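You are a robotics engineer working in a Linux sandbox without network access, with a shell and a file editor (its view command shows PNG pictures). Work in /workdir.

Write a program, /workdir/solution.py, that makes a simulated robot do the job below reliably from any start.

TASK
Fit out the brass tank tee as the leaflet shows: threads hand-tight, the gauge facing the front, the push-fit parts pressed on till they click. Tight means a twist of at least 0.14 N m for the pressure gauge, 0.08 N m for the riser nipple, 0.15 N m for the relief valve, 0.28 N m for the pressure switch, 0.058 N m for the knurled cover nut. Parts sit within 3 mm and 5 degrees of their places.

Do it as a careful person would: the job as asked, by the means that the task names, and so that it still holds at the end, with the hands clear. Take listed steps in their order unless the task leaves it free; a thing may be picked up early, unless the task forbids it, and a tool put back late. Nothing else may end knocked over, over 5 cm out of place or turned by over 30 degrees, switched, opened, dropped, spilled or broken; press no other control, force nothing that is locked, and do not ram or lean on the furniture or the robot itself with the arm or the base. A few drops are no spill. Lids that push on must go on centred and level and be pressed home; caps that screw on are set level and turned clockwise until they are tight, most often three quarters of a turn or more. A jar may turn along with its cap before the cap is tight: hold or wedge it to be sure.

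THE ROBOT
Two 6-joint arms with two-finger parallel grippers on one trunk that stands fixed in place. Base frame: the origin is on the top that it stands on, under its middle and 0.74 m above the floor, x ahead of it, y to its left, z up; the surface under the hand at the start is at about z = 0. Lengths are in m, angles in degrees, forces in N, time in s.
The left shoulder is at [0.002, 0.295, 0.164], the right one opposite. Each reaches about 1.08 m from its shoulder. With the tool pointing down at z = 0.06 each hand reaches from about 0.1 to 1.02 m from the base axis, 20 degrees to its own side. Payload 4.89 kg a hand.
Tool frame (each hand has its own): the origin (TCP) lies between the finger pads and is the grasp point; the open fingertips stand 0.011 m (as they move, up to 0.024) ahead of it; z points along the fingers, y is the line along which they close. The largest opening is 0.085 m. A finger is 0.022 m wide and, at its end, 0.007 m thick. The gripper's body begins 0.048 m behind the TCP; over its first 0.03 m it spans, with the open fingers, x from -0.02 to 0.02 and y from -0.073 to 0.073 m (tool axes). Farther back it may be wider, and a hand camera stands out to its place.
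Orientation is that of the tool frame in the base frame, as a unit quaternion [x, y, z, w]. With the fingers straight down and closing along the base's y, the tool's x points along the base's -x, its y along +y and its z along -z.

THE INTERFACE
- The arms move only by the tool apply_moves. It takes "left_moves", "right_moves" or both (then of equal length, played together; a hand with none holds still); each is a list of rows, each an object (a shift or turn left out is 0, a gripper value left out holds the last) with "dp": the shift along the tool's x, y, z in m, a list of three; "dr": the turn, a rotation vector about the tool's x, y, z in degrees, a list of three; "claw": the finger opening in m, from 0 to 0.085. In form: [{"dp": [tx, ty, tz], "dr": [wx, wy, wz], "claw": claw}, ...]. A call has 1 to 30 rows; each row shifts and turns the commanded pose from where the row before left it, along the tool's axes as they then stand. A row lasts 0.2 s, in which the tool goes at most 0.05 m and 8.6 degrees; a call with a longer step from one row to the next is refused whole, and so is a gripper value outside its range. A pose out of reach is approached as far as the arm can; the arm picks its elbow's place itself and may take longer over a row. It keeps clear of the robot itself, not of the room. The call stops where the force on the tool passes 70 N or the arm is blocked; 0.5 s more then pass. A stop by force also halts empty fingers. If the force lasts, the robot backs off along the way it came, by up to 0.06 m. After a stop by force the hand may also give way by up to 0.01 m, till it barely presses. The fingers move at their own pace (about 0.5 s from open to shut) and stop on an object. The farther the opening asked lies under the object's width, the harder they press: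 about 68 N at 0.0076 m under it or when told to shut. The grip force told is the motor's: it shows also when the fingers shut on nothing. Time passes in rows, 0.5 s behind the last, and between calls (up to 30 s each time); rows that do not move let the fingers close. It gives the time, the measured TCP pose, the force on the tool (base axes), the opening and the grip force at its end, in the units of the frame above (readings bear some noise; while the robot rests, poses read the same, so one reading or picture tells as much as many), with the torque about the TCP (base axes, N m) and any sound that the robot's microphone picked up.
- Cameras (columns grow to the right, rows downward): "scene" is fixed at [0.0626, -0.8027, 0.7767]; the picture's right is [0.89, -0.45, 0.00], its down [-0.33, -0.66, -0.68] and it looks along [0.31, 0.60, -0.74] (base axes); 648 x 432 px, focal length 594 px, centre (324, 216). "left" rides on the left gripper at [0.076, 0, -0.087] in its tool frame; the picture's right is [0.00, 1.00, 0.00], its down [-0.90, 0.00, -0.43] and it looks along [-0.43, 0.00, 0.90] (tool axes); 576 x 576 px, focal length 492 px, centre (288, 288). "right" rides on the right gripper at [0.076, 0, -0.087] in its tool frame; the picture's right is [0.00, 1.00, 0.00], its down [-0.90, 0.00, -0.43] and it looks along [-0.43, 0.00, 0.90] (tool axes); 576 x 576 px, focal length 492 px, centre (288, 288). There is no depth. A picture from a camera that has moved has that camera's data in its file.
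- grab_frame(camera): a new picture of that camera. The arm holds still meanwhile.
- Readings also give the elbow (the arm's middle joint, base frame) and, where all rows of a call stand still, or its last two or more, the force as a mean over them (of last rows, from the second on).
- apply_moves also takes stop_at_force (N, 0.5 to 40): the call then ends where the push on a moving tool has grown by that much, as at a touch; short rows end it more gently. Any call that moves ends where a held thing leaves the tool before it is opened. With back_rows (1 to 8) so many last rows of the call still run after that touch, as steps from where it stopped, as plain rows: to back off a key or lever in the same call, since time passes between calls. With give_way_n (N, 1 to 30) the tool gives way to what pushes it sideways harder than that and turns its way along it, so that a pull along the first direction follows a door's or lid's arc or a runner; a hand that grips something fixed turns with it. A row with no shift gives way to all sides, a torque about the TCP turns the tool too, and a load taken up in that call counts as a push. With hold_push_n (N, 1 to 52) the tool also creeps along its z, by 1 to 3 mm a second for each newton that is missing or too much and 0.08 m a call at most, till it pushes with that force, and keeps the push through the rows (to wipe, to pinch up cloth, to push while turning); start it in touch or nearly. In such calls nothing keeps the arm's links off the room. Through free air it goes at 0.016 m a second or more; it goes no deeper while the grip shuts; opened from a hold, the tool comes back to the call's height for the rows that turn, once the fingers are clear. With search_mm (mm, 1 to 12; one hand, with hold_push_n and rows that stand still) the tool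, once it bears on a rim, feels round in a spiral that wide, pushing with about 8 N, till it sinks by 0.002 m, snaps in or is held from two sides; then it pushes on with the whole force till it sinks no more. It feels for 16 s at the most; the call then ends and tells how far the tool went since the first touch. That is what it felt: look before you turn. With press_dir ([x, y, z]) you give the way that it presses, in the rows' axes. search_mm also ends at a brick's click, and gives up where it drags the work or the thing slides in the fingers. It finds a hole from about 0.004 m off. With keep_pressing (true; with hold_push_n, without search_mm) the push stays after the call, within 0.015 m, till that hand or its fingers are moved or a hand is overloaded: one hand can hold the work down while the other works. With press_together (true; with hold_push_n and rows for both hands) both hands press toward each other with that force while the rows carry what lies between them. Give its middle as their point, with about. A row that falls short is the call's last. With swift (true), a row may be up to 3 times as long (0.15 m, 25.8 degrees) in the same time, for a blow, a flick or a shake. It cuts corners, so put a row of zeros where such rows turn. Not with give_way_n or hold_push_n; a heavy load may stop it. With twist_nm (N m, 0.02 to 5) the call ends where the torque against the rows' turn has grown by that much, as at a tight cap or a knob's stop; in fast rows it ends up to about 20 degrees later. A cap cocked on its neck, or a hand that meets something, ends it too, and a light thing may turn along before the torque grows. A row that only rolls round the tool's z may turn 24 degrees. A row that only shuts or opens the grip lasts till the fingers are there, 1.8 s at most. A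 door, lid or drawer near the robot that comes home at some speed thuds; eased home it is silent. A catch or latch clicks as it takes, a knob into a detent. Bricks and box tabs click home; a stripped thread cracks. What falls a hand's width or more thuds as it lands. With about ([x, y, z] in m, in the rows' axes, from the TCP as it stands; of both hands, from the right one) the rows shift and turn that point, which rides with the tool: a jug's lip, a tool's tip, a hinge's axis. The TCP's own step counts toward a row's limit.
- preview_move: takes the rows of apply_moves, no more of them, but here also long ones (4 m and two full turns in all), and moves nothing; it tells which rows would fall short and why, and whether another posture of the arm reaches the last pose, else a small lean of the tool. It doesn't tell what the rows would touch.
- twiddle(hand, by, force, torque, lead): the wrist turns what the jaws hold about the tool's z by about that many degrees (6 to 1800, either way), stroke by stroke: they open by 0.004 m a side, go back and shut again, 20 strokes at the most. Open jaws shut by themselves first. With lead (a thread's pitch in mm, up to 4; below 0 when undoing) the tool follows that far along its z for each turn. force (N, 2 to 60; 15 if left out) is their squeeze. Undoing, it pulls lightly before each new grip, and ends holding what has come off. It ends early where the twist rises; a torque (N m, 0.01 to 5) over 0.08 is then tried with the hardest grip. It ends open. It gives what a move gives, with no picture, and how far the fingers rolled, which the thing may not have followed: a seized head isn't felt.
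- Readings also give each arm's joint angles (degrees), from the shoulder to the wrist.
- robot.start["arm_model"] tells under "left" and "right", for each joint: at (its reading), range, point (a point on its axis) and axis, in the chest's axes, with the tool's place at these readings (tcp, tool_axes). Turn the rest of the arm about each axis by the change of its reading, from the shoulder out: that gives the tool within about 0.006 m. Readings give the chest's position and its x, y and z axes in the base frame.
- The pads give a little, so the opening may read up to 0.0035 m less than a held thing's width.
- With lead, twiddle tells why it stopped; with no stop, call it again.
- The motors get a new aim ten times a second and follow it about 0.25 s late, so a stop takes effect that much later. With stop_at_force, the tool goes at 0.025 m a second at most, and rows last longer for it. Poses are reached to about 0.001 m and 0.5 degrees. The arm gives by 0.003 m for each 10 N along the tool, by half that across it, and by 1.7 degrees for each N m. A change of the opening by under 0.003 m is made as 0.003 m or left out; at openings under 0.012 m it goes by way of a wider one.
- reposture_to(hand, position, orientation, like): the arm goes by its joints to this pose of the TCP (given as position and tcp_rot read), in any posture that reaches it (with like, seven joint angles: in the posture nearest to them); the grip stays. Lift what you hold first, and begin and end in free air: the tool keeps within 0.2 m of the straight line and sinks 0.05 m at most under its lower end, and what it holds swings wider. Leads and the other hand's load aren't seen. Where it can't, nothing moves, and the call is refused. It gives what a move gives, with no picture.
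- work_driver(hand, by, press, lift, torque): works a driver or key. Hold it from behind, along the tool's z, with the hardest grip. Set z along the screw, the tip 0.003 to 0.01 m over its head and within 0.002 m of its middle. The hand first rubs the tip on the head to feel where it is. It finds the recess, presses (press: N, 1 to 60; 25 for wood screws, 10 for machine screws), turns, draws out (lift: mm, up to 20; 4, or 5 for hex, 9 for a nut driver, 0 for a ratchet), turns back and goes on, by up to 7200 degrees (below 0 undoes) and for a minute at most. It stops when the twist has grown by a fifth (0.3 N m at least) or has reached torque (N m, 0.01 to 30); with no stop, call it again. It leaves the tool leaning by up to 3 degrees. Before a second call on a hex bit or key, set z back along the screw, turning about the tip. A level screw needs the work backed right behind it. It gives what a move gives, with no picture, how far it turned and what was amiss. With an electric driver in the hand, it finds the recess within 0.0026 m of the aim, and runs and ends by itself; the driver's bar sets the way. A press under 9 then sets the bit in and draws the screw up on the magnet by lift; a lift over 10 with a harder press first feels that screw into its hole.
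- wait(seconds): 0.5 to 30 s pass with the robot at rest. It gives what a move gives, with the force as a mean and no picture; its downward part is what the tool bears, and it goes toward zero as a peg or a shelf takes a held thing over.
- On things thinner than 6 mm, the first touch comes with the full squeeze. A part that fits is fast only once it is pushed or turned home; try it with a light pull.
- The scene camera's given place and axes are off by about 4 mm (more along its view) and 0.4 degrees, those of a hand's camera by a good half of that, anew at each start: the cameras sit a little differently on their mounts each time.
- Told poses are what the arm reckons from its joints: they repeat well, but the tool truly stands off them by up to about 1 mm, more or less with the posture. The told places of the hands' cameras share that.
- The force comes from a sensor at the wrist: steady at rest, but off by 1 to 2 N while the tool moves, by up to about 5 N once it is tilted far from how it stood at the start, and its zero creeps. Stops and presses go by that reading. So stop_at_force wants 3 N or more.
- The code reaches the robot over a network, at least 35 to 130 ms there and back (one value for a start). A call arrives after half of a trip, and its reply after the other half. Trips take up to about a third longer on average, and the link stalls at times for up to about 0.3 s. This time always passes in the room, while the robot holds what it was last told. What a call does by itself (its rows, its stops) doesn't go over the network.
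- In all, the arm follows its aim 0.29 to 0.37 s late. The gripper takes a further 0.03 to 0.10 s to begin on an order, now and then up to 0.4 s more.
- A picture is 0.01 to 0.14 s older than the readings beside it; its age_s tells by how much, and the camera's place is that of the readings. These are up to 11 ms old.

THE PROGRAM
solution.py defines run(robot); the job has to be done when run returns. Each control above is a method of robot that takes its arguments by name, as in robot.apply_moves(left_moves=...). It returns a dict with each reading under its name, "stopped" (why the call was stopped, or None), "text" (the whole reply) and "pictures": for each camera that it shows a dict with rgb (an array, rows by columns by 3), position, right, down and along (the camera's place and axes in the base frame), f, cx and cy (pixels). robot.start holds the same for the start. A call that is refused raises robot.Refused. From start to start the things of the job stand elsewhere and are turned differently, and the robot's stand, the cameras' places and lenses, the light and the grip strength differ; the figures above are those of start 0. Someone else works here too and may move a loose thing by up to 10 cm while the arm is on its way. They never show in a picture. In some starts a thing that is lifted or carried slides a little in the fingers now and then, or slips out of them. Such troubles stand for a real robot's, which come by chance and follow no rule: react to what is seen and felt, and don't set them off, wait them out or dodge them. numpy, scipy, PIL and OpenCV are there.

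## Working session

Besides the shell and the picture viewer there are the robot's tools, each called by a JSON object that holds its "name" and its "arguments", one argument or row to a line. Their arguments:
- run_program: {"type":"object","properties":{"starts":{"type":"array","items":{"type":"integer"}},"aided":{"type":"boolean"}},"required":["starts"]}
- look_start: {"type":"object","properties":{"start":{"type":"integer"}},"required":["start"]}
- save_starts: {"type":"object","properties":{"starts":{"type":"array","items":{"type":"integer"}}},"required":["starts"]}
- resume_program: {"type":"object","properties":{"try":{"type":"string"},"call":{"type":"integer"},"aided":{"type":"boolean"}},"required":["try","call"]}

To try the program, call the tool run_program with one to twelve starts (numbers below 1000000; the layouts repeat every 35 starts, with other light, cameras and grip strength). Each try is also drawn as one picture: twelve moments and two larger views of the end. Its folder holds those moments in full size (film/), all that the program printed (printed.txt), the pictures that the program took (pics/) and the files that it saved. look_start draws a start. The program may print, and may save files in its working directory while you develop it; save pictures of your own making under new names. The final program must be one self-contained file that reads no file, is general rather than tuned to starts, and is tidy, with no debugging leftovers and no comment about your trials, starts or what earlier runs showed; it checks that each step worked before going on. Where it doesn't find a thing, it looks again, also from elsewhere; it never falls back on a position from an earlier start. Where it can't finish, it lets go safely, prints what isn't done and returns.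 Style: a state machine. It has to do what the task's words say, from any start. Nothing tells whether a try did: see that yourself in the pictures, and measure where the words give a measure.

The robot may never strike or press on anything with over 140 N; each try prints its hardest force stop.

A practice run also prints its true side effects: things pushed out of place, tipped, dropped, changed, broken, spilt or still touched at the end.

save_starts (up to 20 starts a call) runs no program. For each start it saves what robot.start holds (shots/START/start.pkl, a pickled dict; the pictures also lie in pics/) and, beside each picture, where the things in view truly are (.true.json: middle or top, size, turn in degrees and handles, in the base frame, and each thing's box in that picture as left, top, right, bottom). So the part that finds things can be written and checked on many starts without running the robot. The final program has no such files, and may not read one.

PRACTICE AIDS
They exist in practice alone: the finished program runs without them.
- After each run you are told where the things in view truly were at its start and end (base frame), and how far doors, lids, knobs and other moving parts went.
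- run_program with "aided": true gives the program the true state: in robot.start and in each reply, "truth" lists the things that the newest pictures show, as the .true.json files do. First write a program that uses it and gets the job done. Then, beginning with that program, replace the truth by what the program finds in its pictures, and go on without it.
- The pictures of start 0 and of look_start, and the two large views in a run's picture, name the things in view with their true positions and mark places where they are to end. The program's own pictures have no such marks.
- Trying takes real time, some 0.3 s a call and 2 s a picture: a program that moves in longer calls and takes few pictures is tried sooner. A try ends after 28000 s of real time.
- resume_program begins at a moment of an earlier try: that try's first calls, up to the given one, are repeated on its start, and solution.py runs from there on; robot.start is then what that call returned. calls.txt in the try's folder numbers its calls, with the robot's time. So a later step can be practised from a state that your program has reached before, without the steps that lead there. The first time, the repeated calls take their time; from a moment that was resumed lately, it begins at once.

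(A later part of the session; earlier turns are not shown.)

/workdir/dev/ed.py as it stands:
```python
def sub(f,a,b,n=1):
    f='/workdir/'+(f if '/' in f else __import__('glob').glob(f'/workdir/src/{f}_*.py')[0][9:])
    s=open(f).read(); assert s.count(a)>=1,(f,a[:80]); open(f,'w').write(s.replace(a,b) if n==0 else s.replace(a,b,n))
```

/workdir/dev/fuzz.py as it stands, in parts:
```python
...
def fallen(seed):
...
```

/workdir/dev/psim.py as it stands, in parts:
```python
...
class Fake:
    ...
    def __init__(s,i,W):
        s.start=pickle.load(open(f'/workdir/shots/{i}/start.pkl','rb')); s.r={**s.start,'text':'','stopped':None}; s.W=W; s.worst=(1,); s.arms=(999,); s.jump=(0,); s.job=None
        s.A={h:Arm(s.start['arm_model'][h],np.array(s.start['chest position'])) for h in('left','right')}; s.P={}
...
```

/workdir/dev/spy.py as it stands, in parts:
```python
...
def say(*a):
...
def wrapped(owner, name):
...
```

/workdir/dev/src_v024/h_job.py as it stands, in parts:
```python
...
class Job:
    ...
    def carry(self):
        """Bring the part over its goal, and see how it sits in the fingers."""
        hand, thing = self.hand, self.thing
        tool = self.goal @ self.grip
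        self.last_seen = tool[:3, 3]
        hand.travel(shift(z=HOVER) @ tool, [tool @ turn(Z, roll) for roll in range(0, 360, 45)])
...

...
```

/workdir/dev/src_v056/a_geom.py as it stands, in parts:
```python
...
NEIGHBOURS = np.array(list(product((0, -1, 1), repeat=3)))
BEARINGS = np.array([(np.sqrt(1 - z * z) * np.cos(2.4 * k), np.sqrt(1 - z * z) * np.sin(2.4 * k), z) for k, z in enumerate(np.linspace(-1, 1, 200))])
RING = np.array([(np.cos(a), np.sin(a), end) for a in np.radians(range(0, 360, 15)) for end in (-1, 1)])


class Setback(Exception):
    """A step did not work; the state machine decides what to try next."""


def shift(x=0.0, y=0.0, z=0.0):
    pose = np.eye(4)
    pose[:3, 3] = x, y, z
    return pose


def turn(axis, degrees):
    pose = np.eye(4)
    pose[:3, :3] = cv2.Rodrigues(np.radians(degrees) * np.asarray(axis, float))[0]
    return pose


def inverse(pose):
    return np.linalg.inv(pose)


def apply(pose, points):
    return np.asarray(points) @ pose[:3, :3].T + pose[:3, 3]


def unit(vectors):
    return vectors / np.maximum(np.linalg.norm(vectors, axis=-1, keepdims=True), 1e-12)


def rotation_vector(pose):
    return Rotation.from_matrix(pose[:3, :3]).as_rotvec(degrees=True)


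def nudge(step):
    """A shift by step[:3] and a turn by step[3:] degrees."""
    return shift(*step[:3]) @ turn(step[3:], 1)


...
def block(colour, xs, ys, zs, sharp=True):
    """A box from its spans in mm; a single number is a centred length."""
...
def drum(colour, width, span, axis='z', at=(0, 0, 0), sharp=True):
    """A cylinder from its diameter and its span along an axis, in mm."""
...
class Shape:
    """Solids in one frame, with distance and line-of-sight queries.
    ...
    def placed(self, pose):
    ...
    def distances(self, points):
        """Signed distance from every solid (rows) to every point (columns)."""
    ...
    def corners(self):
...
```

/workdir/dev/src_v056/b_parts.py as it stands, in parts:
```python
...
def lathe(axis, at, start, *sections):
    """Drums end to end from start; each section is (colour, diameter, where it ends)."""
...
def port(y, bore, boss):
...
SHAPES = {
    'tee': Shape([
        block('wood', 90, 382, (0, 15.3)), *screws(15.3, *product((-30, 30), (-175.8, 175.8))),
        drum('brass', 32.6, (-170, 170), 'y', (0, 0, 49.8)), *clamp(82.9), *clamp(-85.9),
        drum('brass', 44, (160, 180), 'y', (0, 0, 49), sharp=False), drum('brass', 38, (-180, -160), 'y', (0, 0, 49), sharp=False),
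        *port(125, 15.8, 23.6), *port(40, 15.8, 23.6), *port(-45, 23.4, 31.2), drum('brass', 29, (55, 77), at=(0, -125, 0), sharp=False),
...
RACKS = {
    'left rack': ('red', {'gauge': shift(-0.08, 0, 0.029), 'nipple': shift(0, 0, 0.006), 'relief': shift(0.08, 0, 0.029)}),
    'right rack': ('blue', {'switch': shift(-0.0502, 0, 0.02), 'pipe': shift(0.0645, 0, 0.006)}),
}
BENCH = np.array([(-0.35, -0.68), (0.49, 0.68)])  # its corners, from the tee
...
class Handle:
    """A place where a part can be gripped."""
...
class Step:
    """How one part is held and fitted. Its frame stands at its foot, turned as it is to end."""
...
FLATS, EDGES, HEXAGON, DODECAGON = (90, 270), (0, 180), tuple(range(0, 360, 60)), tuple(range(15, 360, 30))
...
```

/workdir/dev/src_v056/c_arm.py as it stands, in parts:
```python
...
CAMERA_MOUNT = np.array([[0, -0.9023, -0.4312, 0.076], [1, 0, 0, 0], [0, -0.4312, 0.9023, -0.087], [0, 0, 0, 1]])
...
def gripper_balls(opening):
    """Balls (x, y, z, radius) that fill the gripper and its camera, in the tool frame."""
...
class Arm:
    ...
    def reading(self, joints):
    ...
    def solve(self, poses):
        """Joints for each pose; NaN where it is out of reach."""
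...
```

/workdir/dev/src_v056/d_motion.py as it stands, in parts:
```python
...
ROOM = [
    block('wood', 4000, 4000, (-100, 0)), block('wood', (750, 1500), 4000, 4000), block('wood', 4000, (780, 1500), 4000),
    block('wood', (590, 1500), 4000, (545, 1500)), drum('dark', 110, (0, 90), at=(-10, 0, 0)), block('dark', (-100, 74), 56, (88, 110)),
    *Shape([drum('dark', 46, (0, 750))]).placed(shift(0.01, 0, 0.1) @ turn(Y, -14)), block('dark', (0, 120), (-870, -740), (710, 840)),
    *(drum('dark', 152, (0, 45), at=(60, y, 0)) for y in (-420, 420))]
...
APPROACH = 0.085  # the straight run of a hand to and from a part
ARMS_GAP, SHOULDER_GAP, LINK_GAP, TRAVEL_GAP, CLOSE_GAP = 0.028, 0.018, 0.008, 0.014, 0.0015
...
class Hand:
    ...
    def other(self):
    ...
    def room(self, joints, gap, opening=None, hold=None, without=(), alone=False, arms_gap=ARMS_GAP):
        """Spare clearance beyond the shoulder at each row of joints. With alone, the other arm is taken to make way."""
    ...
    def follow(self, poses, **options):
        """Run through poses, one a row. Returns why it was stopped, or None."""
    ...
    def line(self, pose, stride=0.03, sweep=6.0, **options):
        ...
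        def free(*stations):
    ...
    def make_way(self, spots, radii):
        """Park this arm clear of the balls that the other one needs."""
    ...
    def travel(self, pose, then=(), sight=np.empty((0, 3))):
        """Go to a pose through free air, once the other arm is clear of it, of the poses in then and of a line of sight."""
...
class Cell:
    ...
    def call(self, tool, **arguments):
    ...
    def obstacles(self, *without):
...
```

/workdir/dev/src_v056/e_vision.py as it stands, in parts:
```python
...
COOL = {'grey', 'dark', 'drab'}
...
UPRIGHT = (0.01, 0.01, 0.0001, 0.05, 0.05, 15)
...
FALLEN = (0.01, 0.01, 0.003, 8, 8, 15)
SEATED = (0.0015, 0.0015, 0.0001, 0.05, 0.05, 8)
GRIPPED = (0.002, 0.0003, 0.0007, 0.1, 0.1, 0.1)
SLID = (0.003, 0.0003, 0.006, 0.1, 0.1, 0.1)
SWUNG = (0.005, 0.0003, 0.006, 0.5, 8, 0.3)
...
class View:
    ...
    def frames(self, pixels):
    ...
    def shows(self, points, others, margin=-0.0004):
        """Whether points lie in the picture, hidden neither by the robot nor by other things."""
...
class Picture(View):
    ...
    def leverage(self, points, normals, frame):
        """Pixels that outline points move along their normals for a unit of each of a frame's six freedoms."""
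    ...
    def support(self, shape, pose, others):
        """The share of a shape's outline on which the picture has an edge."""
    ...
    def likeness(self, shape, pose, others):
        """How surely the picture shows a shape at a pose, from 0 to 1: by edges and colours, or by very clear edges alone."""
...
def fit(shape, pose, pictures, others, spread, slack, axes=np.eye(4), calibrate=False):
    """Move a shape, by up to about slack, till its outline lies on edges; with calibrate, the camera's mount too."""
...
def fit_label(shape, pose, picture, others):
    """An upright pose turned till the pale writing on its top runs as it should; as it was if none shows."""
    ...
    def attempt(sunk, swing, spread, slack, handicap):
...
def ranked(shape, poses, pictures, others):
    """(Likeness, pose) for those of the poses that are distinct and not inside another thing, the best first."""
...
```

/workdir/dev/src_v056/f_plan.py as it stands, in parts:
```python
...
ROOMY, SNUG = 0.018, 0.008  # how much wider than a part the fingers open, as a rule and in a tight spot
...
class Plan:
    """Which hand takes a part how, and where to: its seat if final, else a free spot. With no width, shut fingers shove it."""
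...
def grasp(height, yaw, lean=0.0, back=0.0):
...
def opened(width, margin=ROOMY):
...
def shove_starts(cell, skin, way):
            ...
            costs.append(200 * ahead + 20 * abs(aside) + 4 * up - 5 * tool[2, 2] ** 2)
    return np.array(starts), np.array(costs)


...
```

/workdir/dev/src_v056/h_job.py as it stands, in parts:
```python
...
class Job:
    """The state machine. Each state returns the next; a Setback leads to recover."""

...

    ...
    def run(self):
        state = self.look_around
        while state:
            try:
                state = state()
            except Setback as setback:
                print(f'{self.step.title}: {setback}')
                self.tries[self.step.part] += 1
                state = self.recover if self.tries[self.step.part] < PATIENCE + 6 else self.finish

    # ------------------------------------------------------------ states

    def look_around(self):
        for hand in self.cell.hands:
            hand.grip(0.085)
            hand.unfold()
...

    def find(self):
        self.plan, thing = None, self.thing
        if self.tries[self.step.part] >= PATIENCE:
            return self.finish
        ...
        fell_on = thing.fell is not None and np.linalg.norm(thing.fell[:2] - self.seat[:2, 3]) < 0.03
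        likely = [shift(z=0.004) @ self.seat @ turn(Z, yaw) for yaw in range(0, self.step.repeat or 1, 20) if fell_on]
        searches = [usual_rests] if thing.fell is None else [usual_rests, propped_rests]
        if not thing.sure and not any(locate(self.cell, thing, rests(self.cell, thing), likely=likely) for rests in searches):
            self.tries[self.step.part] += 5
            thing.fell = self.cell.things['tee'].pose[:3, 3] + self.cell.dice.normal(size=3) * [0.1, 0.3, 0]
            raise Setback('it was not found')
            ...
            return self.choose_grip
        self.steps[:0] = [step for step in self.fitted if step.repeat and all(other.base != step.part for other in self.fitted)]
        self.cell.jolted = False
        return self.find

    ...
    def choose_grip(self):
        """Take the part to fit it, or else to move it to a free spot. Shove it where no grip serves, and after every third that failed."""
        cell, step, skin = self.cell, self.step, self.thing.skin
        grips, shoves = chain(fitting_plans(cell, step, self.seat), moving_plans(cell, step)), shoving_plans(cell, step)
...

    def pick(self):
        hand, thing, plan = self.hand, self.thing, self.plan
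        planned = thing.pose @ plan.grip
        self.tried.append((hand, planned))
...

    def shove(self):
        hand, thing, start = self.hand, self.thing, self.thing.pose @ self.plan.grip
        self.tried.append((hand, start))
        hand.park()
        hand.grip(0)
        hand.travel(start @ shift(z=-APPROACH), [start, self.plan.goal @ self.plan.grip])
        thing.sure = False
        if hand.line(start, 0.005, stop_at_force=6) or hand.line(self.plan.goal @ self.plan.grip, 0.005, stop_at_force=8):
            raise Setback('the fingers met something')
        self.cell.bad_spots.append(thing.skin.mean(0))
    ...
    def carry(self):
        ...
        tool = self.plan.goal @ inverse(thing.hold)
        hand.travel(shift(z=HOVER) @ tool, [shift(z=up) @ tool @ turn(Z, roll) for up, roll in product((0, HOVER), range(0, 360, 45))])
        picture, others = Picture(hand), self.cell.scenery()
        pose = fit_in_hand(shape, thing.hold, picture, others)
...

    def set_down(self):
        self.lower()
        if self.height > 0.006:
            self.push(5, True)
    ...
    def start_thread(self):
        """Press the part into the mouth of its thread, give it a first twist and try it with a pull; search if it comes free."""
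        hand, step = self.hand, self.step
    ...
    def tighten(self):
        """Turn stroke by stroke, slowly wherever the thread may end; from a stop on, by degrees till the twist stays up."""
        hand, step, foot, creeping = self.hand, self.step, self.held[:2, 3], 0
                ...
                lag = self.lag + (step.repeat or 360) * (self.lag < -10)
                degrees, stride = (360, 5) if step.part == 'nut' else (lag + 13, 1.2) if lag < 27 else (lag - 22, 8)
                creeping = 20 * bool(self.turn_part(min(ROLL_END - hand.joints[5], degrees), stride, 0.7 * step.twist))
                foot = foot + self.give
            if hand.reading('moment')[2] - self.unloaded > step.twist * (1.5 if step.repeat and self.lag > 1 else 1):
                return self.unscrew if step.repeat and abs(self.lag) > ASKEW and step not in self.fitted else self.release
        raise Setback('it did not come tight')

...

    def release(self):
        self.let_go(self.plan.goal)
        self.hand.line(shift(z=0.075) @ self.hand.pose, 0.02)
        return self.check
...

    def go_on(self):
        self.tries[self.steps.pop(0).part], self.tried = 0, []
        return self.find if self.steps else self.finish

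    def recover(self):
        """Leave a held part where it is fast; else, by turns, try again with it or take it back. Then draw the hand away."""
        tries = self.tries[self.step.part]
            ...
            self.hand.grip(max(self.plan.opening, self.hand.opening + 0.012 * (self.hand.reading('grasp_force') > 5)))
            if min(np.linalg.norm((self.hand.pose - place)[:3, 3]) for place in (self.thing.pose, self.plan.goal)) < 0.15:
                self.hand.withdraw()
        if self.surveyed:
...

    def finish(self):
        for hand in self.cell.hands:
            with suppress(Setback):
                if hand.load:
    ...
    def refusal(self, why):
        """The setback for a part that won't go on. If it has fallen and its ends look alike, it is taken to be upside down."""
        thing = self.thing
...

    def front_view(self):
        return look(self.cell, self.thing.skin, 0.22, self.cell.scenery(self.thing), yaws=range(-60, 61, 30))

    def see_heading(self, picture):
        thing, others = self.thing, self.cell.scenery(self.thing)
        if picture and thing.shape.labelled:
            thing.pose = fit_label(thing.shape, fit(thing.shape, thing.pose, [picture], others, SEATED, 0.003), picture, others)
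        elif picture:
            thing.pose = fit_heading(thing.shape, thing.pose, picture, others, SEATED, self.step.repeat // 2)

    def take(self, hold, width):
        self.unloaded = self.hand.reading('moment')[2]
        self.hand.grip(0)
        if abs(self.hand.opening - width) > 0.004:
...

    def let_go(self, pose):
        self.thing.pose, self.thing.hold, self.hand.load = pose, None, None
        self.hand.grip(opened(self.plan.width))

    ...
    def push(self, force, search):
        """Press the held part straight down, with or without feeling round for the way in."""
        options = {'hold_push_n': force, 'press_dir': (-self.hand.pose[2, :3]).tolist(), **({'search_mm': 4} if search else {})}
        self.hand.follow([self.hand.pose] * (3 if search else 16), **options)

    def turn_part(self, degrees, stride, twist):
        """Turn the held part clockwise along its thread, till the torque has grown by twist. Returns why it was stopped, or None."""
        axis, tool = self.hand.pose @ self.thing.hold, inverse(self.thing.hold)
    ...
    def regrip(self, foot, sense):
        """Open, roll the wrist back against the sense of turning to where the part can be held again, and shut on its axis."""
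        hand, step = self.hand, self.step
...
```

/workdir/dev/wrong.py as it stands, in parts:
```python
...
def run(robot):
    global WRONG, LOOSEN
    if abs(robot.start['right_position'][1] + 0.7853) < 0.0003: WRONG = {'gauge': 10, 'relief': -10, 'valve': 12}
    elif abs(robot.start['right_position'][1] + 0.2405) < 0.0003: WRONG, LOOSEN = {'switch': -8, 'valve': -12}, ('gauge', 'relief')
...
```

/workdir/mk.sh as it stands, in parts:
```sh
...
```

```bash
cd /workdir; cat > dev/tidy1.py <<'EOF'
import glob
E = r'''
@a 26
BEARINGS = np.array([(np.sqrt(1 - z * z) * np.cos(2.4 * k), np.sqrt(1 - z * z) * np.sin(2.4 * k), z)
                     for k, z in enumerate(np.linspace(-1, 1, 200))])
@a 241
        return {str(colour): (points[colours == colour], normals[colours == colour], shown[:, colours == colour])
                for colour in np.unique(colours)}
@b 20
    return [drum('grey', 38.6, (y - 9.7, y + 9.7), 'y', (0, 0, 47.3)),
            block('grey', 64.5, (y - 9.7, y + 9.7), (46, 53.2))]
@b 27 28
        drum('brass', 44, (160, 180), 'y', (0, 0, 49), sharp=False),
        drum('brass', 38, (-180, -160), 'y', (0, 0, 49), sharp=False),
        *port(125, 15.8, 23.6), *port(40, 15.8, 23.6), *port(-45, 23.4, 31.2),
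        drum('brass', 29, (55, 77), at=(0, -125, 0), sharp=False),
@b 33
        *Shape([block('grey', (0, 1), 421, (0, 316)), block('grey', (1, 8), 415, (6, 312), sharp=False)])
        .placed(shift(-0.0955) @ turn(Y, 29)),
@b 36
        *lathe('x', (0, 0, 48.9), -16.1,
               ('dial', 49.5, -16), ('dark', 55, -9.2), ('grey', 53.7, 7.2), ('grey', 49.3, 11.5)),
@b 44
        block('grey', 56.5, 84.2, (16.4, 25.7)), block('dark', 44.9, 73.6, (25.7, 41.1)),
        block('grey', 30, 49.9, (41.1, 49.4)),
@b 47
    'cover': Shape([
        block('drab', 56, 86, (0, 52)), drum('shade', 7, (51.6, 52.1)), block('drab', 48, 78, (-0.1, 0.4))]),
@b 50 52
        *lathe('z', (0, 0, 0), -0.1, ('shade', 24.5, 0), ('grey', 30.9, 5), ('brass', 34.8, 27.2),
               ('brass', 34.8, 54.8), ('brass', 34.8, 77), ('blue', 30.9, 82), ('shade', 24.5, 82.1)),
        drum('brass', 12, (-29.4, 0), 'x', (0, 0, 41)),
        block('red', (-33.5, -29.4), 45.5, (35.5, 46.5))], 'brass', sided=True),
@b 54
    'cap': Shape(lathe('z', (0, 0, 0), 0, ('grey', 31.2, 4.5), ('brass', 34.6, 26.7), ('brass', 30.7, 29.4),
                       ('brass', 27.8, 30.8)), 'brass'),
@b 58
    'left rack': ('red', {'gauge': shift(-0.08, 0, 0.029), 'nipple': shift(z=0.006), 'relief': shift(0.08, 0, 0.029)}),
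@b 103 118
STEPS = [
    Step('gauge', 'pressure gauge', 'thread', 'tee', (0, 0.125, 0.072), repeat=360, hold=0.061,
         handles=(Handle(0.052, 0.0228, FLATS), Handle(0.049, 0.054, EDGES)),
         twist=0.32, pitch=0.0014),
    Step('nipple', 'riser nipple', 'thread', 'tee', (0, 0.04, 0.072), repeat=0, hold=0.088,
         handles=tuple(Handle(height, 0.0133) for height in (0.075, 0.03, 0.092, 0.01)),
         twist=0.17, pitch=0.0014),
    Step('relief', 'relief valve', 'thread', 'tee', (0, -0.045, 0.072), repeat=360, hold=0.079,
         handles=(Handle(0.063, 0.0248, HEXAGON), Handle(0.063, 0.028, FLATS), Handle(0.0378, 0.0755, FLATS, (0, 0))),
         twist=0.33, pitch=0.0018),
    Step('switch', 'pressure switch', 'thread', 'tee', (0, 0.04, 0.164), repeat=180, hold=0.05,
         handles=(Handle(0.033, 0.046, FLATS), Handle(0.04, 0.046, FLATS), Handle(0.04, 0.074, EDGES),
                  Handle(0.061, 0.0155), Handle(0.021, 0.0565, FLATS)),
         twist=0.48, pitch=0.0014),
    Step('cover', 'switch cover', 'slip', 'switch', (0, 0, 0.028), repeat=180, hold=0.045,
         handles=(*(Handle(height, 0.056, FLATS) for height in (0.03, 0.05, 0.06)),
                  *(Handle(0.026, 0.052, FLATS, corner) for corner in product((-0.018, 0.018), (-0.033, 0.033))))),
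    Step('nut', 'knurled cover nut', 'thread', 'switch', (0, 0, 0.08), repeat=0, hold=0.028,
         handles=(Handle(0.008, 0.0153), Handle(0.008, 0.016, FLATS, (0, 0))),
         twist=0.12, pitch=0.0009, turns=6),
    Step('valve', 'ball valve', 'push', 'tee', (0, -0.125, 0.083), repeat=360, hold=0.076,
         handles=(Handle(0.066, 0.034, DODECAGON), Handle(0.017, 0.034, DODECAGON))),
    Step('pipe', 'blue pipe', 'push', 'valve', (0, 0, 0.057), repeat=0, hold=0.098,
         handles=tuple(Handle(height, 0.022) for height in (0.085, 0.03, 0.1, 0.01))),
    Step('cap', 'end cap', 'push', 'pipe', (0, 0, 0.085), repeat=0, hold=0.027,
         handles=(Handle(0.016, 0.034), Handle(0.0154, 0.0308, FLATS, (0, 0)))),
@c 20 21
    finger += [(0, side + 0.012, tip - 0.046, 0.014), (0, side / 2 + 0.034, -0.046, 0.016),
               (0, side / 2 + 0.034, -0.07, 0.02)]
    body = [(0, 0, -0.074, 0.028), (0, 0, -0.1, 0.042), (0, 0, -0.135, 0.042)]
    body += [(0.05, 0, -0.12, 0.022), (0.082, 0, -0.103, 0.028)]
@c 26
    """Points along the fingers' inner links, which close in ahead of the pads on what reaches deep between them."""
@c 63
        slopes = np.cumsum(joints[..., 1:4] * [1, 1, -1] + [0, 0, 90], axis=-1)
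        return np.sin(np.radians(slopes)) @ [self.upper, self.fore, self.wrist]
@c 83 87
        ends = [(foot - 0.12 * Z, foot + 0.045 * Z), (foot + 0.3 * outer, foot + 1.14 * outer),
                ((7 * foot + bend) / 8 + outer, bend + outer), (bend + 0.2 * outer, bend + 1.1 * outer),
                (bend + inner, knuckle + inner), (knuckle - 0.1 * hand, knuckle + hand),
                (knuckle + hand - 0.015 * ahead, centre + 0.01 * ahead), (centre - 0.02 * z, centre + 0.09 * z)]
        balls = [np.linspace(start, end, count, axis=1) for (start, end), (_, count) in zip(ends, self.LINKS)]
        return poses, np.concatenate(balls, axis=1)
@c 100 101
            upper, fore = self.upper, self.fore
            elbow = np.arccos((reach ** 2 + height ** 2 - upper ** 2 - fore ** 2) / (2 * upper * fore))
        shoulder = np.arctan2(reach, height) - np.arctan2(fore * np.sin(elbow), upper + fore * np.cos(elbow))
@d 7 13
    block('wood', 4000, 4000, (-100, 0)),
    block('wood', (750, 1500), 4000, 4000), block('wood', 4000, (780, 1500), 4000),
    block('wood', (590, 1500), 4000, (545, 1500)),
    drum('dark', 110, (0, 90), at=(-10, 0, 0)), block('dark', (-100, 74), 56, (88, 110)),
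    *Shape([drum('dark', 46, (0, 750))]).placed(shift(0.01, 0, 0.1) @ turn(Y, -14)),
    block('dark', (0, 120), (-870, -740), (710, 840)),
    *(drum('dark', 152, (0, 45), at=(60, y, 0)) for y in (-420, 420))]
# Kept clear until the leaflet and the racks have been found.
UNSEEN = {'leaflet': block('grey', (370, 900), 1100, (0, 280)),
          'left rack': block('wood', (200, 600), (0, 350), (0, 112)),
          'right rack': block('wood', (200, 600), (-600, -250), (0, 120))}
@d 83
            halves = np.array_split(joints, 2)
            return np.concatenate([self.room(rows, gap, opening, hold, without, alone, arms_gap) for rows in halves])
@d 95
        spots = np.concatenate([centres[:, link > 1], overhang[:, None]], axis=1)
        things = self.cell.obstacles(*without).distances(spots.reshape(-1, 3))
@d 99
        pairs = [(moving, radii + arms_gap, others[:, :count], other_radii[:count]),
                 (outer, padded + 0.012, centres[:, inner], radii[inner]),
@d 180
            roomy = (self.room(path, TRAVEL_GAP, hold=hold, **leeway) >= least).all()
            return roomy and all(map(self.can_pan, stations))
@d 212 213
                self.cell.call('reposture_to', hand=self.name, position=pose[:3, 3].tolist(),
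                               orientation=Rotation.from_matrix(pose[:3, :3]).as_quat().tolist(),
                               like=self.arm.reading(joints).tolist())
@d 246
        """Go to a pose through free air, once the other arm is clear of it, of the poses in then and of sight."""
@d 254 255
            needed = np.concatenate([joints[~np.isnan(joints[:, 0])], *(leg[::2] for leg in legs)])
            centres, radii = self.balls(needed)
            self.other.make_way(np.r_[centres.reshape(-1, 3), sight],
                                np.r_[np.tile(radii, len(centres)), np.zeros(len(sight))])
@e 93
        lightness = traits[..., 0]
        traits[..., 1] += np.interp(lightness, (-2.0, -0.5, 0.0, 0.3), (0.25, 0, 0, -0.35)) * (traits[..., 1] < 0.05)
@e 97
            inside = np.minimum(traits - low, high - traits) / np.float32([0.4, 0.16, 0.1])
            maps[name] = np.clip(0.5 + inside.min(2), 0, 1)
@e 118
            level = np.clip(poses[:, 2, :3] @ normals.T, 0.15, 1) if colour in ('grey', 'drab', 'blue') else 1
            facing = showing[bearing] * level
@e 121
            shown = self.frames(pixels) if others is None else self.shows(placed.reshape(-1, 3), others)
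            shown = shown.reshape(facing.shape)
@e 138
        """For each point of an outline: its normal in the picture, the offset to a real edge, and its contrast."""
@e 166
        """How surely the picture shows a shape at a pose, 0 to 1: by edges and colours, or by clear edges alone."""
@e 188
                rows.append(np.c_[picture.leverage(points, normals, frame),
                                  -picture.leverage(points, normals, picture.pose)])
@e 193
        rows, offsets, weights = map(np.concatenate, (rows, offsets, weights))
        step = np.zeros(12)
@e 231
    scores = [picture.support(shape, way, others) + picture.likeness(shape, way, others) for way in either]
    return either[int(scores[1] > scores[0] + 0.06)]
@e 235
    """The pose of a held part: as gripped, a little slid, or, if neither shows, slid far or swung between the pads."""
@e 243
    fits = [attempt(0, 0, GRIPPED, 0.003, 0), attempt(0.007, 0, SLID, 0.008, 0.06)]
    fits += [attempt(sunk, 0, SWUNG, 0.008, 0.08) for sunk in (0, 0.007)]
@e 257
    fitted = fit(shape, poses[best], [picture], others, spread, 0.003)
    return max(pose, fitted, key=lambda either: picture.likeness(shape, either, others))
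@e 263
    alike = [solid for solid in others.solids if solid.colour == shape.colour or {solid.colour, shape.colour} <= COOL]
    alike = Shape(ROOM[1:2] + alike)
@e 290
            centre = shift(*apply(pose, anchor))
            steps = scale * NEIGHBOURS * [spacing / 2, spacing / 2, 0.4 * (yaws[1] - yaws[0])]
@e 309 310
    turned = [middle @ turn(Z, 180) @ inverse(middle) @ pose
              for middle, pose in zip(middles, poses) if abs(pose[2, 2]) < 0.5]
    fits = [fit(shape, pose, pictures, others, FALLEN, 0.006) for pose in (*poses, *turned)]
    return ranked(shape, fits, pictures, others)
@e 321
            likenesses = [picture.likeness(shape, pose, others) for picture in pictures]
            found.append((np.mean(likenesses * np.minimum(shares / 0.5, 1)), pose))
@f 11
    """Which hand takes a part how, and where to: its seat if final, else a free spot. Width 0 is a shove."""
@f 31 33
    apart = np.array([abs(solid.pose[2, 3] - handle.height) > np.abs(solid.pose[2, :3]) @ solid.half > 0.0005
                      for solid in shape.solids])
    stages = (grip, gripper_balls(opened(handle.width))), (shift(z=-0.004) @ grip, gripper_balls(handle.width + 0.004))
    wide, shut = (shape.distances(apply(tool, balls[:, :3])) - balls[:, 3] for tool, balls in stages)
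@f 40
    poses = np.array([pose, pose @ shift(z=-0.03), shift(z=0.05) @ pose,
                      pose @ shift(z=-APPROACH), shift(z=APPROACH) @ pose])
@f 50
    return next((opened(width, margin) for margin in (ROOMY, SNUG)
                 if clear_approach(hand, thing.pose @ grip, width, thing, margin)), 0)
@f 54
    """How awkward poses are for an arm: folded, stretched, leaning, rolled far, or close to the other's column."""
@f 56
    wrists = poses[:, :2, 3] - 0.2 * poses[:, :2, 2]
    crowding = np.maximum(0, 0.4 - np.linalg.norm(wrists - hand.other.arm.foot[:2], axis=1))
@f 68
            joints = hand.arm.solve(shift(z=0.012) @ thing.pose @ grips)
            spare = hand.room(joints, 0, opened(step.width, SNUG), None, [thing], alone=True)
@f 71
                costs = strain(hand, thing.pose @ grips) + 2 * strain(hand, goal @ grips)
                costs += abs(lean) / 3 - 200 * np.minimum(spare, 0.017)
@f 74
                found += [(costs[k], Plan(hand, grips[k], step.width, goal, True), yaws[k])
                          for k in np.flatnonzero((spare > 0) & (costs < 99))]
@f 77
        if plan.opening and all(clear_approach(plan.hand, over @ grip, step.width, thing)
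                                for grip in (plan.grip, grasp(step.hold, yaw))):
@f 82 87
    """Bare places on the bench that an arm reaches with ease, first those that are roomy, near and inland."""
    grid = np.array(list(product(np.arange(-0.2, 0.31, 0.05), np.arange(-0.55, 0.56, 0.05), [0.0])))
    spots = apply(cell.things['tee'].pose, grid)
    space = cell.obstacles(thing).distances(spots + 0.03 * Z)[1:].min(0)
    radius = np.min([np.linalg.norm(spots - hand.arm.foot * [1, 1, 0], axis=1) for hand in cell.hands], axis=0)
    inland = np.abs(grid[:, None, :2] - BENCH).min((1, 2))
    worth = np.minimum(space, 0.14) + 0.3 * np.minimum(inland, 0.27)
    worth -= 0.1 * np.linalg.norm(spots - thing.pose[:3, 3], axis=1)
@f 100
        yaws = level if handle.jaws in ((), DODECAGON) else handle.jaws
        for yaw, lean, aside in product(yaws, range(-180, 180, 10), asides):
@f 108
                    cost = np.arccos(-slopes[:, 1].clip(-1)) ** 2 @ [2, 1] + 0.3 * rank + 20 * back + 200 * abs(aside)
                    found.append((cost, grip, handle.width))
@f 121
        places = [shift(*spot) @ turn(Z, spin) @ centred for spot in spots for spin in range(0, 360, 30)]
        places = np.reshape(places, (-1, 4, 4))
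@f 124 125
        grips = bench_grips(thing.shape, step, thing.pose, rest)
        picks = [(rank / 8 + strain(hand, np.array([thing.pose @ grip]))[0], hand, grip, width)
                 for rank, (grip, width) in enumerate(grips) for hand in cell.hands]
@f 133
                onward = (clear_approach(either, place @ sequel, width, thing)
                          for either, sequel in product(cell.hands, sequels))
@f 140
    """A random choice of poses from which the shut fingers can push a part one way, and their costs."""
@f 150
            behind = ((middle - skin) @ way).max() + ahead + 0.003
            starts.append(shift(*middle + aside * across - behind * way) @ tool)
@g 13
        stances = [*product(yaws, (10, -10, -25, 28), scales)]
        stances += product(yaws, (-70, -50, 28), (1.1, 1.9) if distance < 0.25 else ())
@g 15 16
        poses = [shift(*target - camera[:3, 3]) @ camera @ shift(z=-distance * scale) @ inverse(CAMERA_MOUNT)
                 for camera, (_, _, scale) in zip(turns, stances)]
@g 21
            effort = np.abs(joints[index] - hand.joints) @ [1, 0.5, 0.5, 0.3, 0.3, 0.2]
            effort += 300 * np.linalg.norm(target - hand.arm.foot)
@g 24
                worth = shown - effort / 1500 - abs(tilt) / 300 - 0.4 * abs(scale - 1) - 0.4 * stale
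                options.append((worth, view, joints[index]))
@g 49
            worth = np.exp(-(apart / (0.4 * distance)) ** 2).sum(1) ** 0.5
            worth /= 0.3 + np.linalg.norm(unseen - near, axis=1)
@g 67
    """Find a thing, and return whether it was found.

    Likely places and pictures of the bench give hints, and close looks at each hint decide:
    one look as a rule, and looks from three sides at a part that has fallen.
    """
@g 94
            close = look(cell, points[points[:, 2] > 0.004], np.clip(1.15 * shape.size, 0.22, 0.6), others,
                         avoid=[picture.eye for picture in pictures])
@g 138 139
    loaded = {}
    for name, (colour, slots) in RACKS.items():
        stock = [solid for part, slot in slots.items() for solid in SHAPES[part].placed(slot)]
        loaded[name] = Shape(SHAPES[name].solids + stock, colour)
@g 154
        fits = [fit(loaded[name], shift(*step) @ rack.pose, [rack.seen], others, UPRIGHT, 0.004)
                for step in 0.005 * NEIGHBOURS[::3]]
@g 160
    """How a part may be found: standing, or lying if it is apt to; once it has fallen, any way up on any flat top."""
@g 180 181
        pose = max(pose, *fits, key=lambda fitted: picture.likeness(shape, fitted, others)
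                   + 0.5 * picture.support(shape, fitted, others)
                   - 15 * np.linalg.norm(apply(fitted - thing.pose, shape.middle)))
'''
edits = {}
for blk in E.split('\n@')[1:]:
    head, text = blk.split('\n', 1); f, *n = head.split(); n = list(map(int, n))
    edits.setdefault(f, []).append((n[0], n[-1], text.rstrip('\n').split('\n')))
for f, es in edits.items():
    src = glob.glob(f'/workdir/dev/src_v056/{f}_*.py')[0]; L = open(src).read().split('\n')
    for a, b, new in sorted(es, reverse=True):
        o, w = L[a-1].split(), new[0].split()
        if not w or not o or o[0] != w[0] or b > a: print(f, a, b, '|', L[a-1].strip()[:50], '...', L[b-1].strip()[-40:])
        L[a-1:b] = new
    open(src.replace('dev/src_v056', 'src'), 'w').write('\n'.join(L))
EOF
python3 dev/tidy1.py; for f in src/*.py; do awk -v f=$(basename $f | cut -c1) 'length>120{print f ":" NR " " length}' $f; done | tr '\n' ';'; cat /tmp/ps.out
```

```text
b 103 118 | Step('gauge', 'pressure gauge', 'thread', 'tee', ( ... Handle(0.0154, 0.0308, FLATS, (0, 0)))),
b 50 52 | *lathe('z', (0, 0, 0), -0.1, ('shade', 24.5, 0), ( ... 5, (35.5, 46.5))], 'brass', sided=True),
b 27 28 | drum('brass', 44, (160, 180), 'y', (0, 0, 49), sha ... (55, 77), at=(0, -125, 0), sharp=False),
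c 100 101 | elbow = np.arccos((reach ** 2 + height ** 2 - self ...  self.upper + self.fore * np.cos(elbow))
c 83 87 | ends = [(foot - 0.12 * Z, foot + 0.045 * Z), (foot ... _, n) in zip(ends, self.LINKS)], axis=1)
c 63 63 | return np.sin(np.radians(np.cumsum(joints[..., 1:4 ... )) @ [self.upper, self.fore, self.wrist]
c 20 21 | finger += [(0, side + 0.012, tip - 0.046, 0.014),  ... 0.12, 0.022), (0.082, 0, -0.103, 0.028)]
d 254 255 | centres, radii = self.balls(np.concatenate([joints ... i, len(centres)), np.zeros(len(sight))])
d 212 213 | self.cell.call('reposture_to', hand=self.name, pos ... matrix(pose[:3, :3]).as_quat().tolist())
d 180 180 | return (self.room(path, TRAVEL_GAP, hold=hold, **l ... l() and all(map(self.can_pan, stations))
d 95 95 | things = self.cell.obstacles(*without).distances(n ... rhang[:, None]], axis=1).reshape(-1, 3))
d 83 83 | return np.concatenate([self.room(rows, gap, openin ...  for rows in np.array_split(joints, 2)])
d 7 13 | block('wood', 4000, 4000, (-100, 0)), block('wood' ... d', (200, 600), (-600, -250), (0, 120))}
e 321 321 | found.append((np.mean([picture.likeness(shape, pos ... ] * np.minimum(shares / 0.5, 1)), pose))
e 309 310 | turned = [middle @ turn(Z, 180) @ inverse(middle)  ... in (*poses, *turned)], pictures, others)
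e 290 290 | centre, steps = shift(*apply(pose, anchor)), scale ...  spacing / 2, 0.4 * (yaws[1] - yaws[0])]
e 257 257 | return max(pose, fit(shape, poses[best], [picture] ... a p: picture.likeness(shape, p, others))
e 231 231 | return either[np.argmax([picture.support(shape, wa ... r way in either] - np.array([0, 0.06]))]
e 118 118 | facing = showing[bearing] * (np.clip(poses[:, 2, : ... lour in ('grey', 'drab', 'blue') else 1)
e 97 97 | maps[name] = np.clip(0.5 + (np.minimum(traits - lo ... float32([0.4, 0.16, 0.1])).min(2), 0, 1)
e 93 93 | traits[..., 1] += np.interp(traits[..., 0], (-2.0, ...  0, 0, -0.35)) * (traits[..., 1] < 0.05)
f 150 150 | starts.append(shift(*middle + aside * across - ((( ... y).max() + ahead + 0.003) * way) @ tool)
f 124 125 | picks = [(rank / 8 + strain(hand, np.array([thing. ... ing.pose, rest)) for hand in cell.hands]
f 108 108 | found.append((np.arccos(-slopes[:, 1].clip(-1)) ** ... + 200 * abs(aside), grip, handle.width))
f 100 100 | for yaw, lean, aside in product(level if handle.ja ... dle.jaws, range(-180, 180, 10), asides):
f 82 87 | """Bare places on the bench that an arm reaches wi ... .norm(spots - thing.pose[:3, 3], axis=1)
f 68 68 | spare = hand.room(hand.arm.solve(shift(z=0.012) @  ... width, SNUG), None, [thing], alone=True)
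f 56 56 | crowding = np.maximum(0, 0.4 - np.linalg.norm(pose ... , 2] - hand.other.arm.foot[:2], axis=1))
f 31 33 | apart = np.array([abs(solid.pose[2, 3] - handle.he ... , gripper_balls(handle.width + 0.004))))
g 180 181 | pose = max(pose, *fits, key=lambda fitted: picture ... ply(fitted - thing.pose, shape.middle)))
g 138 139 | loaded = {name: Shape(SHAPES[name].solids + [solid ...  name, (colour, slots) in RACKS.items()}
g 24 24 | options.append((shown - effort / 1500 - abs(tilt)  ...  1) - 0.4 * stale, view, joints[index]))
g 15 16 | poses = [shift(*target) @ shift(*-camera[:3, 3]) @ ... r camera, stance in zip(turns, stances)]
h:96 126;h:105 128;h:122 139;h:166 122;h:179 135;h:215 129;h:228 124;h:244 122;h:310 125;h:322 122;h:342 127;h:355 128;h:387 128;h:391 133;h:398 127;
```

```bash
cd /workdir/dev; cat > tidy2.py <<'EOF'
from ed import sub
sub('g', """        stock = [solid for part, slot in slots.items() for solid in SHAPES[part].placed(slot)]
        loaded[name] = Shape(SHAPES[name].solids + stock, colour)""", """        parts = [solid for part, slot in slots.items() for solid in SHAPES[part].placed(slot)]
        loaded[name] = Shape(SHAPES[name].solids + parts, colour)""")
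sub('f', "return np.array(starts), np.array(costs)", "return np.reshape(starts, (-1, 4, 4)), np.array(costs)")
H = lambda a, b: sub('h', a, b)
H('''    """The state machine. Each state returns the next; a Setback leads to recover."""''',
'''    """The state machine. Each state returns the next; a Setback in any of them leads to recover.

    look_around, then for each part: find > choose_grip > pick > carry > ... > release > check > go_on, where ... is
        start_thread > tighten    for a threaded part (unscrew, if it comes tight facing the wrong way),
        slide_on > press          for a push-fit part, and slide_on alone for the cover.
    A part that cannot be fitted from where it stands or lies goes by set_down or shove, and back to find.
    """''')
H('''        while state:
            try:
                state = state()
            except Setback as setback:
''', '''        while state != self.finish:
            try:
                state = state()
            except (Setback, ValueError) as setback:  # the latter from a fit or a plan that has degenerated
''')
H('''PATIENCE + 6 else self.finish
''', '''PATIENCE + 6 else self.finish
        self.finish()
''')
H('''    def look_around(self):
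''', '''    def look_around(self):
        """Bring the arms out of the way, and learn where everything stands."""
''')
H('''    def find(self):
''', '''    def find(self):
        """Make sure of where the next part is. After a jolt, first queue the fitted parts for inspection."""
''')
H('''        likely = [shift(z=0.004) @ self.seat @ turn(Z, yaw) for yaw in range(0, self.step.repeat or 1, 20) if fell_on]
        searches = [usual_rests] if thing.fell is None else [usual_rests, propped_rests]
        if not thing.sure and not any(locate(self.cell, thing, rests(self.cell, thing), likely=likely) for rests in searches):
''', '''        likely = [shift(z=0.004) @ self.seat @ turn(Z, yaw) for yaw in range(0, self.step.repeat or 1, 20) if fell_on]
        searches = (locate(self.cell, thing, rests(self.cell, thing), likely=likely)
                    for rests in ([usual_rests] if thing.fell is None else [usual_rests, propped_rests]))
        if not thing.sure and not any(searches):
''')
H('''        self.steps[:0] = [step for step in self.fitted if step.repeat and all(other.base != step.part for other in self.fitted)]
''', '''        covered = {step.base for step in self.fitted}
        self.steps[:0] = [step for step in self.fitted if step.repeat and step.part not in covered]
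''')
H('''        """Take the part to fit it, or else to move it to a free spot. Shove it where no grip serves, and after every third that failed."""
''', '''        """Take the part to fit it, or else to move it to a free spot. Shove it if no grip serves or three failed."""
''')
H('''    def pick(self):
''', '''    def pick(self):
        """Come up to the part, see that it is still there, take it and lift it."""
''')
H('''    def shove(self):
''', '''    def shove(self):
        """Slide the part out of a tight spot with the shut fingers."""
''')
H('''        hand.travel(start @ shift(z=-APPROACH), [start, self.plan.goal @ self.plan.grip])
        thing.sure = False
        if hand.line(start, 0.005, stop_at_force=6) or hand.line(self.plan.goal @ self.plan.grip, 0.005, stop_at_force=8):
''', '''        hand.travel(start @ shift(z=-APPROACH), [start, end])
        thing.sure = False
        if hand.line(start, 0.005, stop_at_force=6) or hand.line(end, 0.005, stop_at_force=8):
''')
H('''        hand, thing, start = self.hand, self.thing, self.thing.pose @ self.plan.grip
''', '''        hand, thing = self.hand, self.thing
        start, end = thing.pose @ self.plan.grip, self.plan.goal @ self.plan.grip
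''')
H('''        hand.travel(shift(z=HOVER) @ tool, [shift(z=up) @ tool @ turn(Z, roll) for up, roll in product((0, HOVER), range(0, 360, 45))])
''', '''        working = [shift(z=up) @ tool @ turn(Z, roll) for up, roll in product((0, HOVER), range(0, 360, 45))]
        hand.travel(shift(z=HOVER) @ tool, working)
''')
H('''    def set_down(self):
''', '''    def set_down(self):
        """Stand or lay the part on its free spot, to take it anew from there."""
''')
H('''"""Press the part into the mouth of its thread, give it a first twist and try it with a pull; search if it comes free."""''',
  '''"""Press the part into its thread, give it a first twist and try it with a pull; search if it comes free."""''')
H('''"""Turn stroke by stroke, slowly wherever the thread may end; from a stop on, by degrees till the twist stays up."""''',
  '''"""Turn stroke by stroke, slowly wherever the thread may end; after a stop, creep on till the twist stays up."""''')
H('''                degrees, stride = (360, 5) if step.part == 'nut' else (lag + 13, 1.2) if lag < 27 else (lag - 22, 8)
''', '''                degrees, stride = (360, 5) if step.part == 'nut' else (lag + 13, 1.2) if lag < 27 else (lag - 22, 8)
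''')
H('''                return self.unscrew if step.repeat and abs(self.lag) > ASKEW and step not in self.fitted else self.release
''', '''                wrong_way = step.repeat and abs(self.lag) > ASKEW and step not in self.fitted
                return self.unscrew if wrong_way else self.release
''')
H('''    def release(self):
''', '''    def release(self):
        """Open the fingers and rise clear of the part."""
''')
H('''    def go_on(self):
''', '''    def go_on(self):
        """Turn to the next part."""
''')
H('''"""Leave a held part where it is fast; else, by turns, try again with it or take it back. Then draw the hand away."""''',
  '''"""Leave a held part where it is fast; else, by turns, try again with it or take it back. Then draw away."""''')
H('''            if min(np.linalg.norm((self.hand.pose - place)[:3, 3]) for place in (self.thing.pose, self.plan.goal)) < 0.15:
''', '''            places = self.thing.pose, self.plan.goal
            if min(np.linalg.norm((self.hand.pose - place)[:3, 3]) for place in places) < 0.15:
''')
H('''    def finish(self):
''', '''    def finish(self):
        """Set down whatever is still held, park the arms and say what is not done."""
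''')
H('''"""The setback for a part that won't go on. If it has fallen and its ends look alike, it is taken to be upside down."""''',
  '''"""The setback for a part that won't go on. A fallen one whose ends look alike is taken to be upside down."""''')
H('''            thing.pose = fit_label(thing.shape, fit(thing.shape, thing.pose, [picture], others, SEATED, 0.003), picture, others)
''', '''            centred = fit(thing.shape, thing.pose, [picture], others, SEATED, 0.003)
            thing.pose = fit_label(thing.shape, centred, picture, others)
''')
H('''        options = {'hold_push_n': force, 'press_dir': (-self.hand.pose[2, :3]).tolist(), **({'search_mm': 4} if search else {})}
        self.hand.follow([self.hand.pose] * (3 if search else 16), **options)
''', '''        rows, options = (3, {'search_mm': 4}) if search else (16, {})
        down = -self.hand.pose[2, :3]
        self.hand.follow([self.hand.pose] * rows, hold_push_n=force, press_dir=down.tolist(), **options)
''')
H('''"""Turn the held part clockwise along its thread, till the torque has grown by twist. Returns why it was stopped, or None."""''',
  '''"""Turn the held part clockwise along its thread till the torque grows by twist. Returns why it stopped."""''')
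H('''"""Open, roll the wrist back against the sense of turning to where the part can be held again, and shut on its axis."""''',
  '''"""Open, roll the wrist back against the sense of turning to where the part can be held, and shut again."""''')
H('''    def front_view(self):
''', '''    def front_view(self):
        """A picture of the part from the robot's side of the tee."""
''')
H('''    def see_heading(self, picture):
''', '''    def see_heading(self, picture):
        """Learn from a picture which way the seated part faces."""
''')
H('''    def take(self, hold, width):
''', '''    def take(self, hold, width):
        """Shut the fingers, and check by their opening that they have the part."""
''')
H('''    def let_go(self, pose):
''', '''    def let_go(self, pose):
        """Open the fingers, leaving the part at a pose."""
''')
EOF
python3 tidy2.py; cd ..; for f in src/*.py; do awk -v f=$(basename $f | cut -c1) 'length>120{print f ":" NR " " length ": " $0}' $f; done; cat /tmp/ps.out; pgrep -f psim | wc -l
```

```text
0 t445 cpu14  [valve r 10]
1 t456 cpu16 [valve l move 0]  [cap l 10]
2 t520 cpu24 [cover r 20] [valve l move 0] 
3 t502 cpu31 slow(9, 'pick') 
4 t511 cpu47 slow(26, 'pick') [cover r shove [-0.04  0.14]] [cover l 10] [valve l move 20]  [valve r 10]
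5 t547 cpu29 [switch r move 10] [nut r 30] [valve l move 0] 
6 t479 cpu14 [cover r 20] [nut r 10] [valve r move 10]  [valve r 10]
7 t451 cpu15 [valve l move 0] 
8 t457 cpu15 [nut r 20] 
9 t477 cpu16 [nut r 20]  [cap l 20]
10 t455 cpu17  [cap r 10]
SyntaxError: '[' was never closed
Traceback (most recent call last):
  File "/workdir/dev/off2.py", line 5, in <module>
  File "/workdir/dev/psim.py", line 3, in <module>
  File "/workdir/src/b_parts.py", line 111
    STEPS = [
0
```

```bash
cd /workdir; python3 - <<'EOF'
s=open('src/b_parts.py').read(); s=s.replace("STEPS = [\nSTEPS = [\n","STEPS = [\n"); open('src/b_parts.py','w').write(s)
EOF
sed -n '105,116p;134,142p' src/b_parts.py; diff <(sed -n '20,62p' src/b_parts.py) /dev/null | head -50 | cut -c1-125 | sed -n '1,48p' >/dev/null; ./mk.sh && cat > dev/same.py <<'EOF'
import glob, numpy as np, types, dataclasses
def load(d):
    import sys; m=types.ModuleType(d[-4:].replace('/','')); sys.modules[m.__name__]=m
    for f in sorted(glob.glob(f'/workdir/{d}/[a-h]_*.py')): exec(compile(open(f).read(),f,'exec'),m.__dict__)
    return m
a,b=load('dev/src_v056'),load('src')
def flat(x):
    if hasattr(x,'solids'): return flat([x.solids,x.colour,x.sided,x.labelled])
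    if dataclasses.is_dataclass(x): return flat([getattr(x,f.name) for f in dataclasses.fields(x)])
    if isinstance(x,dict): return flat(list(x.items()))
    if isinstance(x,(list,tuple,np.ndarray)): return [flat(y) for y in x]
    return x
for k in vars(a):
    if k.isupper(): print('' if flat(getattr(a,k))==flat(getattr(b,k)) else 'DIFF '+k,end='')
print(np.allclose(a.gripper_balls(.03),b.gripper_balls(.03)))
EOF
python3 dev/same.py; dev/ps.sh $(seq 0 34)
```

```text
    @property
    def jaws(self):
        return self.handles[0].jaws


FLATS, EDGES, HEXAGON, DODECAGON = (90, 270), (0, 180), tuple(range(0, 360, 60)), tuple(range(15, 360, 30))
STEPS = [
    Step('gauge', 'pressure gauge', 'thread', 'tee', (0, 0.125, 0.072), repeat=360, hold=0.061,
         handles=(Handle(0.052, 0.0228, FLATS), Handle(0.049, 0.054, EDGES)),
         twist=0.32, pitch=0.0014),
    Step('nipple', 'riser nipple', 'thread', 'tee', (0, 0.04, 0.072), repeat=0, hold=0.088,
         handles=tuple(Handle(height, 0.0133) for height in (0.075, 0.03, 0.092, 0.01)),
         handles=tuple(Handle(height, 0.022) for height in (0.085, 0.03, 0.1, 0.01))),
    Step('cap', 'end cap', 'push', 'pipe', (0, 0, 0.085), repeat=0, hold=0.027,
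         handles=(Handle(0.016, 0.034), Handle(0.0154, 0.0308, FLATS, (0, 0)))),
]
True
0 t445 cpu12  [valve r 10]
1 t456 cpu14 [valve l move 0]  [cap l 10]
2 t520 cpu18 [cover r 20] [valve l move 0] 
3 t502 cpu24 slow(7, 'pick') 
4 t511 cpu39 slow(21, 'pick') [cover r shove [-0.04  0.14]] [cover l 10] [valve l move 20]  [valve r 10]
5 t547 cpu25 [switch r move 10] [nut r 30] [valve l move 0] 
6 t479 cpu13 [cover r 20] [nut r 10] [valve r move 10]  [valve r 10]
7 t451 cpu14 [valve l move 0] 
8 t457 cpu15 [nut r 20] 
9 t477 cpu18 [nut r 20]  [cap l 20]
10 t455 cpu21  [cap r 10]
11 t433 cpu17 
12 t476 cpu21 [valve l move 10] 
13 t485 cpu98 slow(78, 'carry') [nut r 10] [valve l move 20]  [valve r 10] [cap r 10]
14 t538 cpu29 [switch r move 10] [cover r 20] [valve l move 0]  [cap r 10]
15 t424 cpu15 
16 t454 cpu18 
17 t483 cpu21 [cover r move 20] [valve l move 0] 
18 t469 cpu24 [switch r move 10] [nut r 10] [valve l move 10] 
19 t446 cpu19  [valve r 10]
20 t481 cpu55 slow(28, 'carry') [nut r 20] [valve r move 50] [cap r 10]
21 t462 cpu19 
22 t489 cpu20 [nut l 10] [valve l move 0] 
23 t471 cpu19 [nut r 10] 
24 t456 cpu19 [cover r 10] [nut r 20] [valve l move 10]  [cap r 20]
25 t464 cpu17 [nut r 30] [valve l move 0] 
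26 t509 cpu29 slow(10, 'pick') [cover r 10] 
27 t461 cpu18 [nut r 10]  [cap r 10]
28 t458 cpu22 [valve l move 60]
29 t446 cpu27 slow(10, 'choose_grip') [valve l shove [0.07 0.13]] 
30 t522 cpu59 slow(29, 'carry') [cover r 10] [nut r 10] [valve l move 0]  [cap r 10]
31 t461 cpu22  [cap r 10]
32 t435 cpu18  [cap r 10]
33 t484 cpu21 [nut l 10] [valve l move 0] 
34 t441 cpu19 
```

```bash
cd /workdir; python3 - <<'EOF'
import pickle
ids={i:pickle.load(open(f'shots/{i}/start.pkl','rb'))['right_position'] for i in range(35)}
open('dev/ids.py','w').write('IDS = '+repr({i:[round(float(x),4) for x in p] for i,p in ids.items()})+'\n')
EOF
cat > dev/mix.py <<'EOF'
# practice: which parts are dropped, or believed to stand upside down, by layout
FLIP = set()
@wrapped(Job, 'choose_grip')
def _(old, job):
    t = job.thing
    if t.name in FLIP:
        FLIP.discard(t.name); t.pose = t.pose @ shift(z=t.shape.corners[:, 2].max()) @ turn(X, 180); t.fell = t.pose[:3, 3]; say('FLIPPED', t.name)
    return old(job)
run1 = run
def run(robot):
    global WHICH
    i = min(IDS, key=lambda i: np.linalg.norm(np.subtract(IDS[i], robot.start['right_position'])))
    WHICH = MIX.get(i, '').split(); FLIP.update(w[1:] for w in WHICH if w[0] == '~'); say('LAYOUT', i, WHICH)
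    run1(robot)
EOF
cat > dev/which.py <<'EOF'
LIMIT = 5400
MIX = {5: '~pipe', 17: '~nipple', 4: 'nut', 29: 'cap gauge', 13: 'relief', 20: 'switch pipe', 30: 'valve cap', 28: 'cover nut'}
EOF
./mk.sh dev/spy.py dev/drop.py dev/ids.py dev/mix.py dev/which.py
```

```text
(no output)
```

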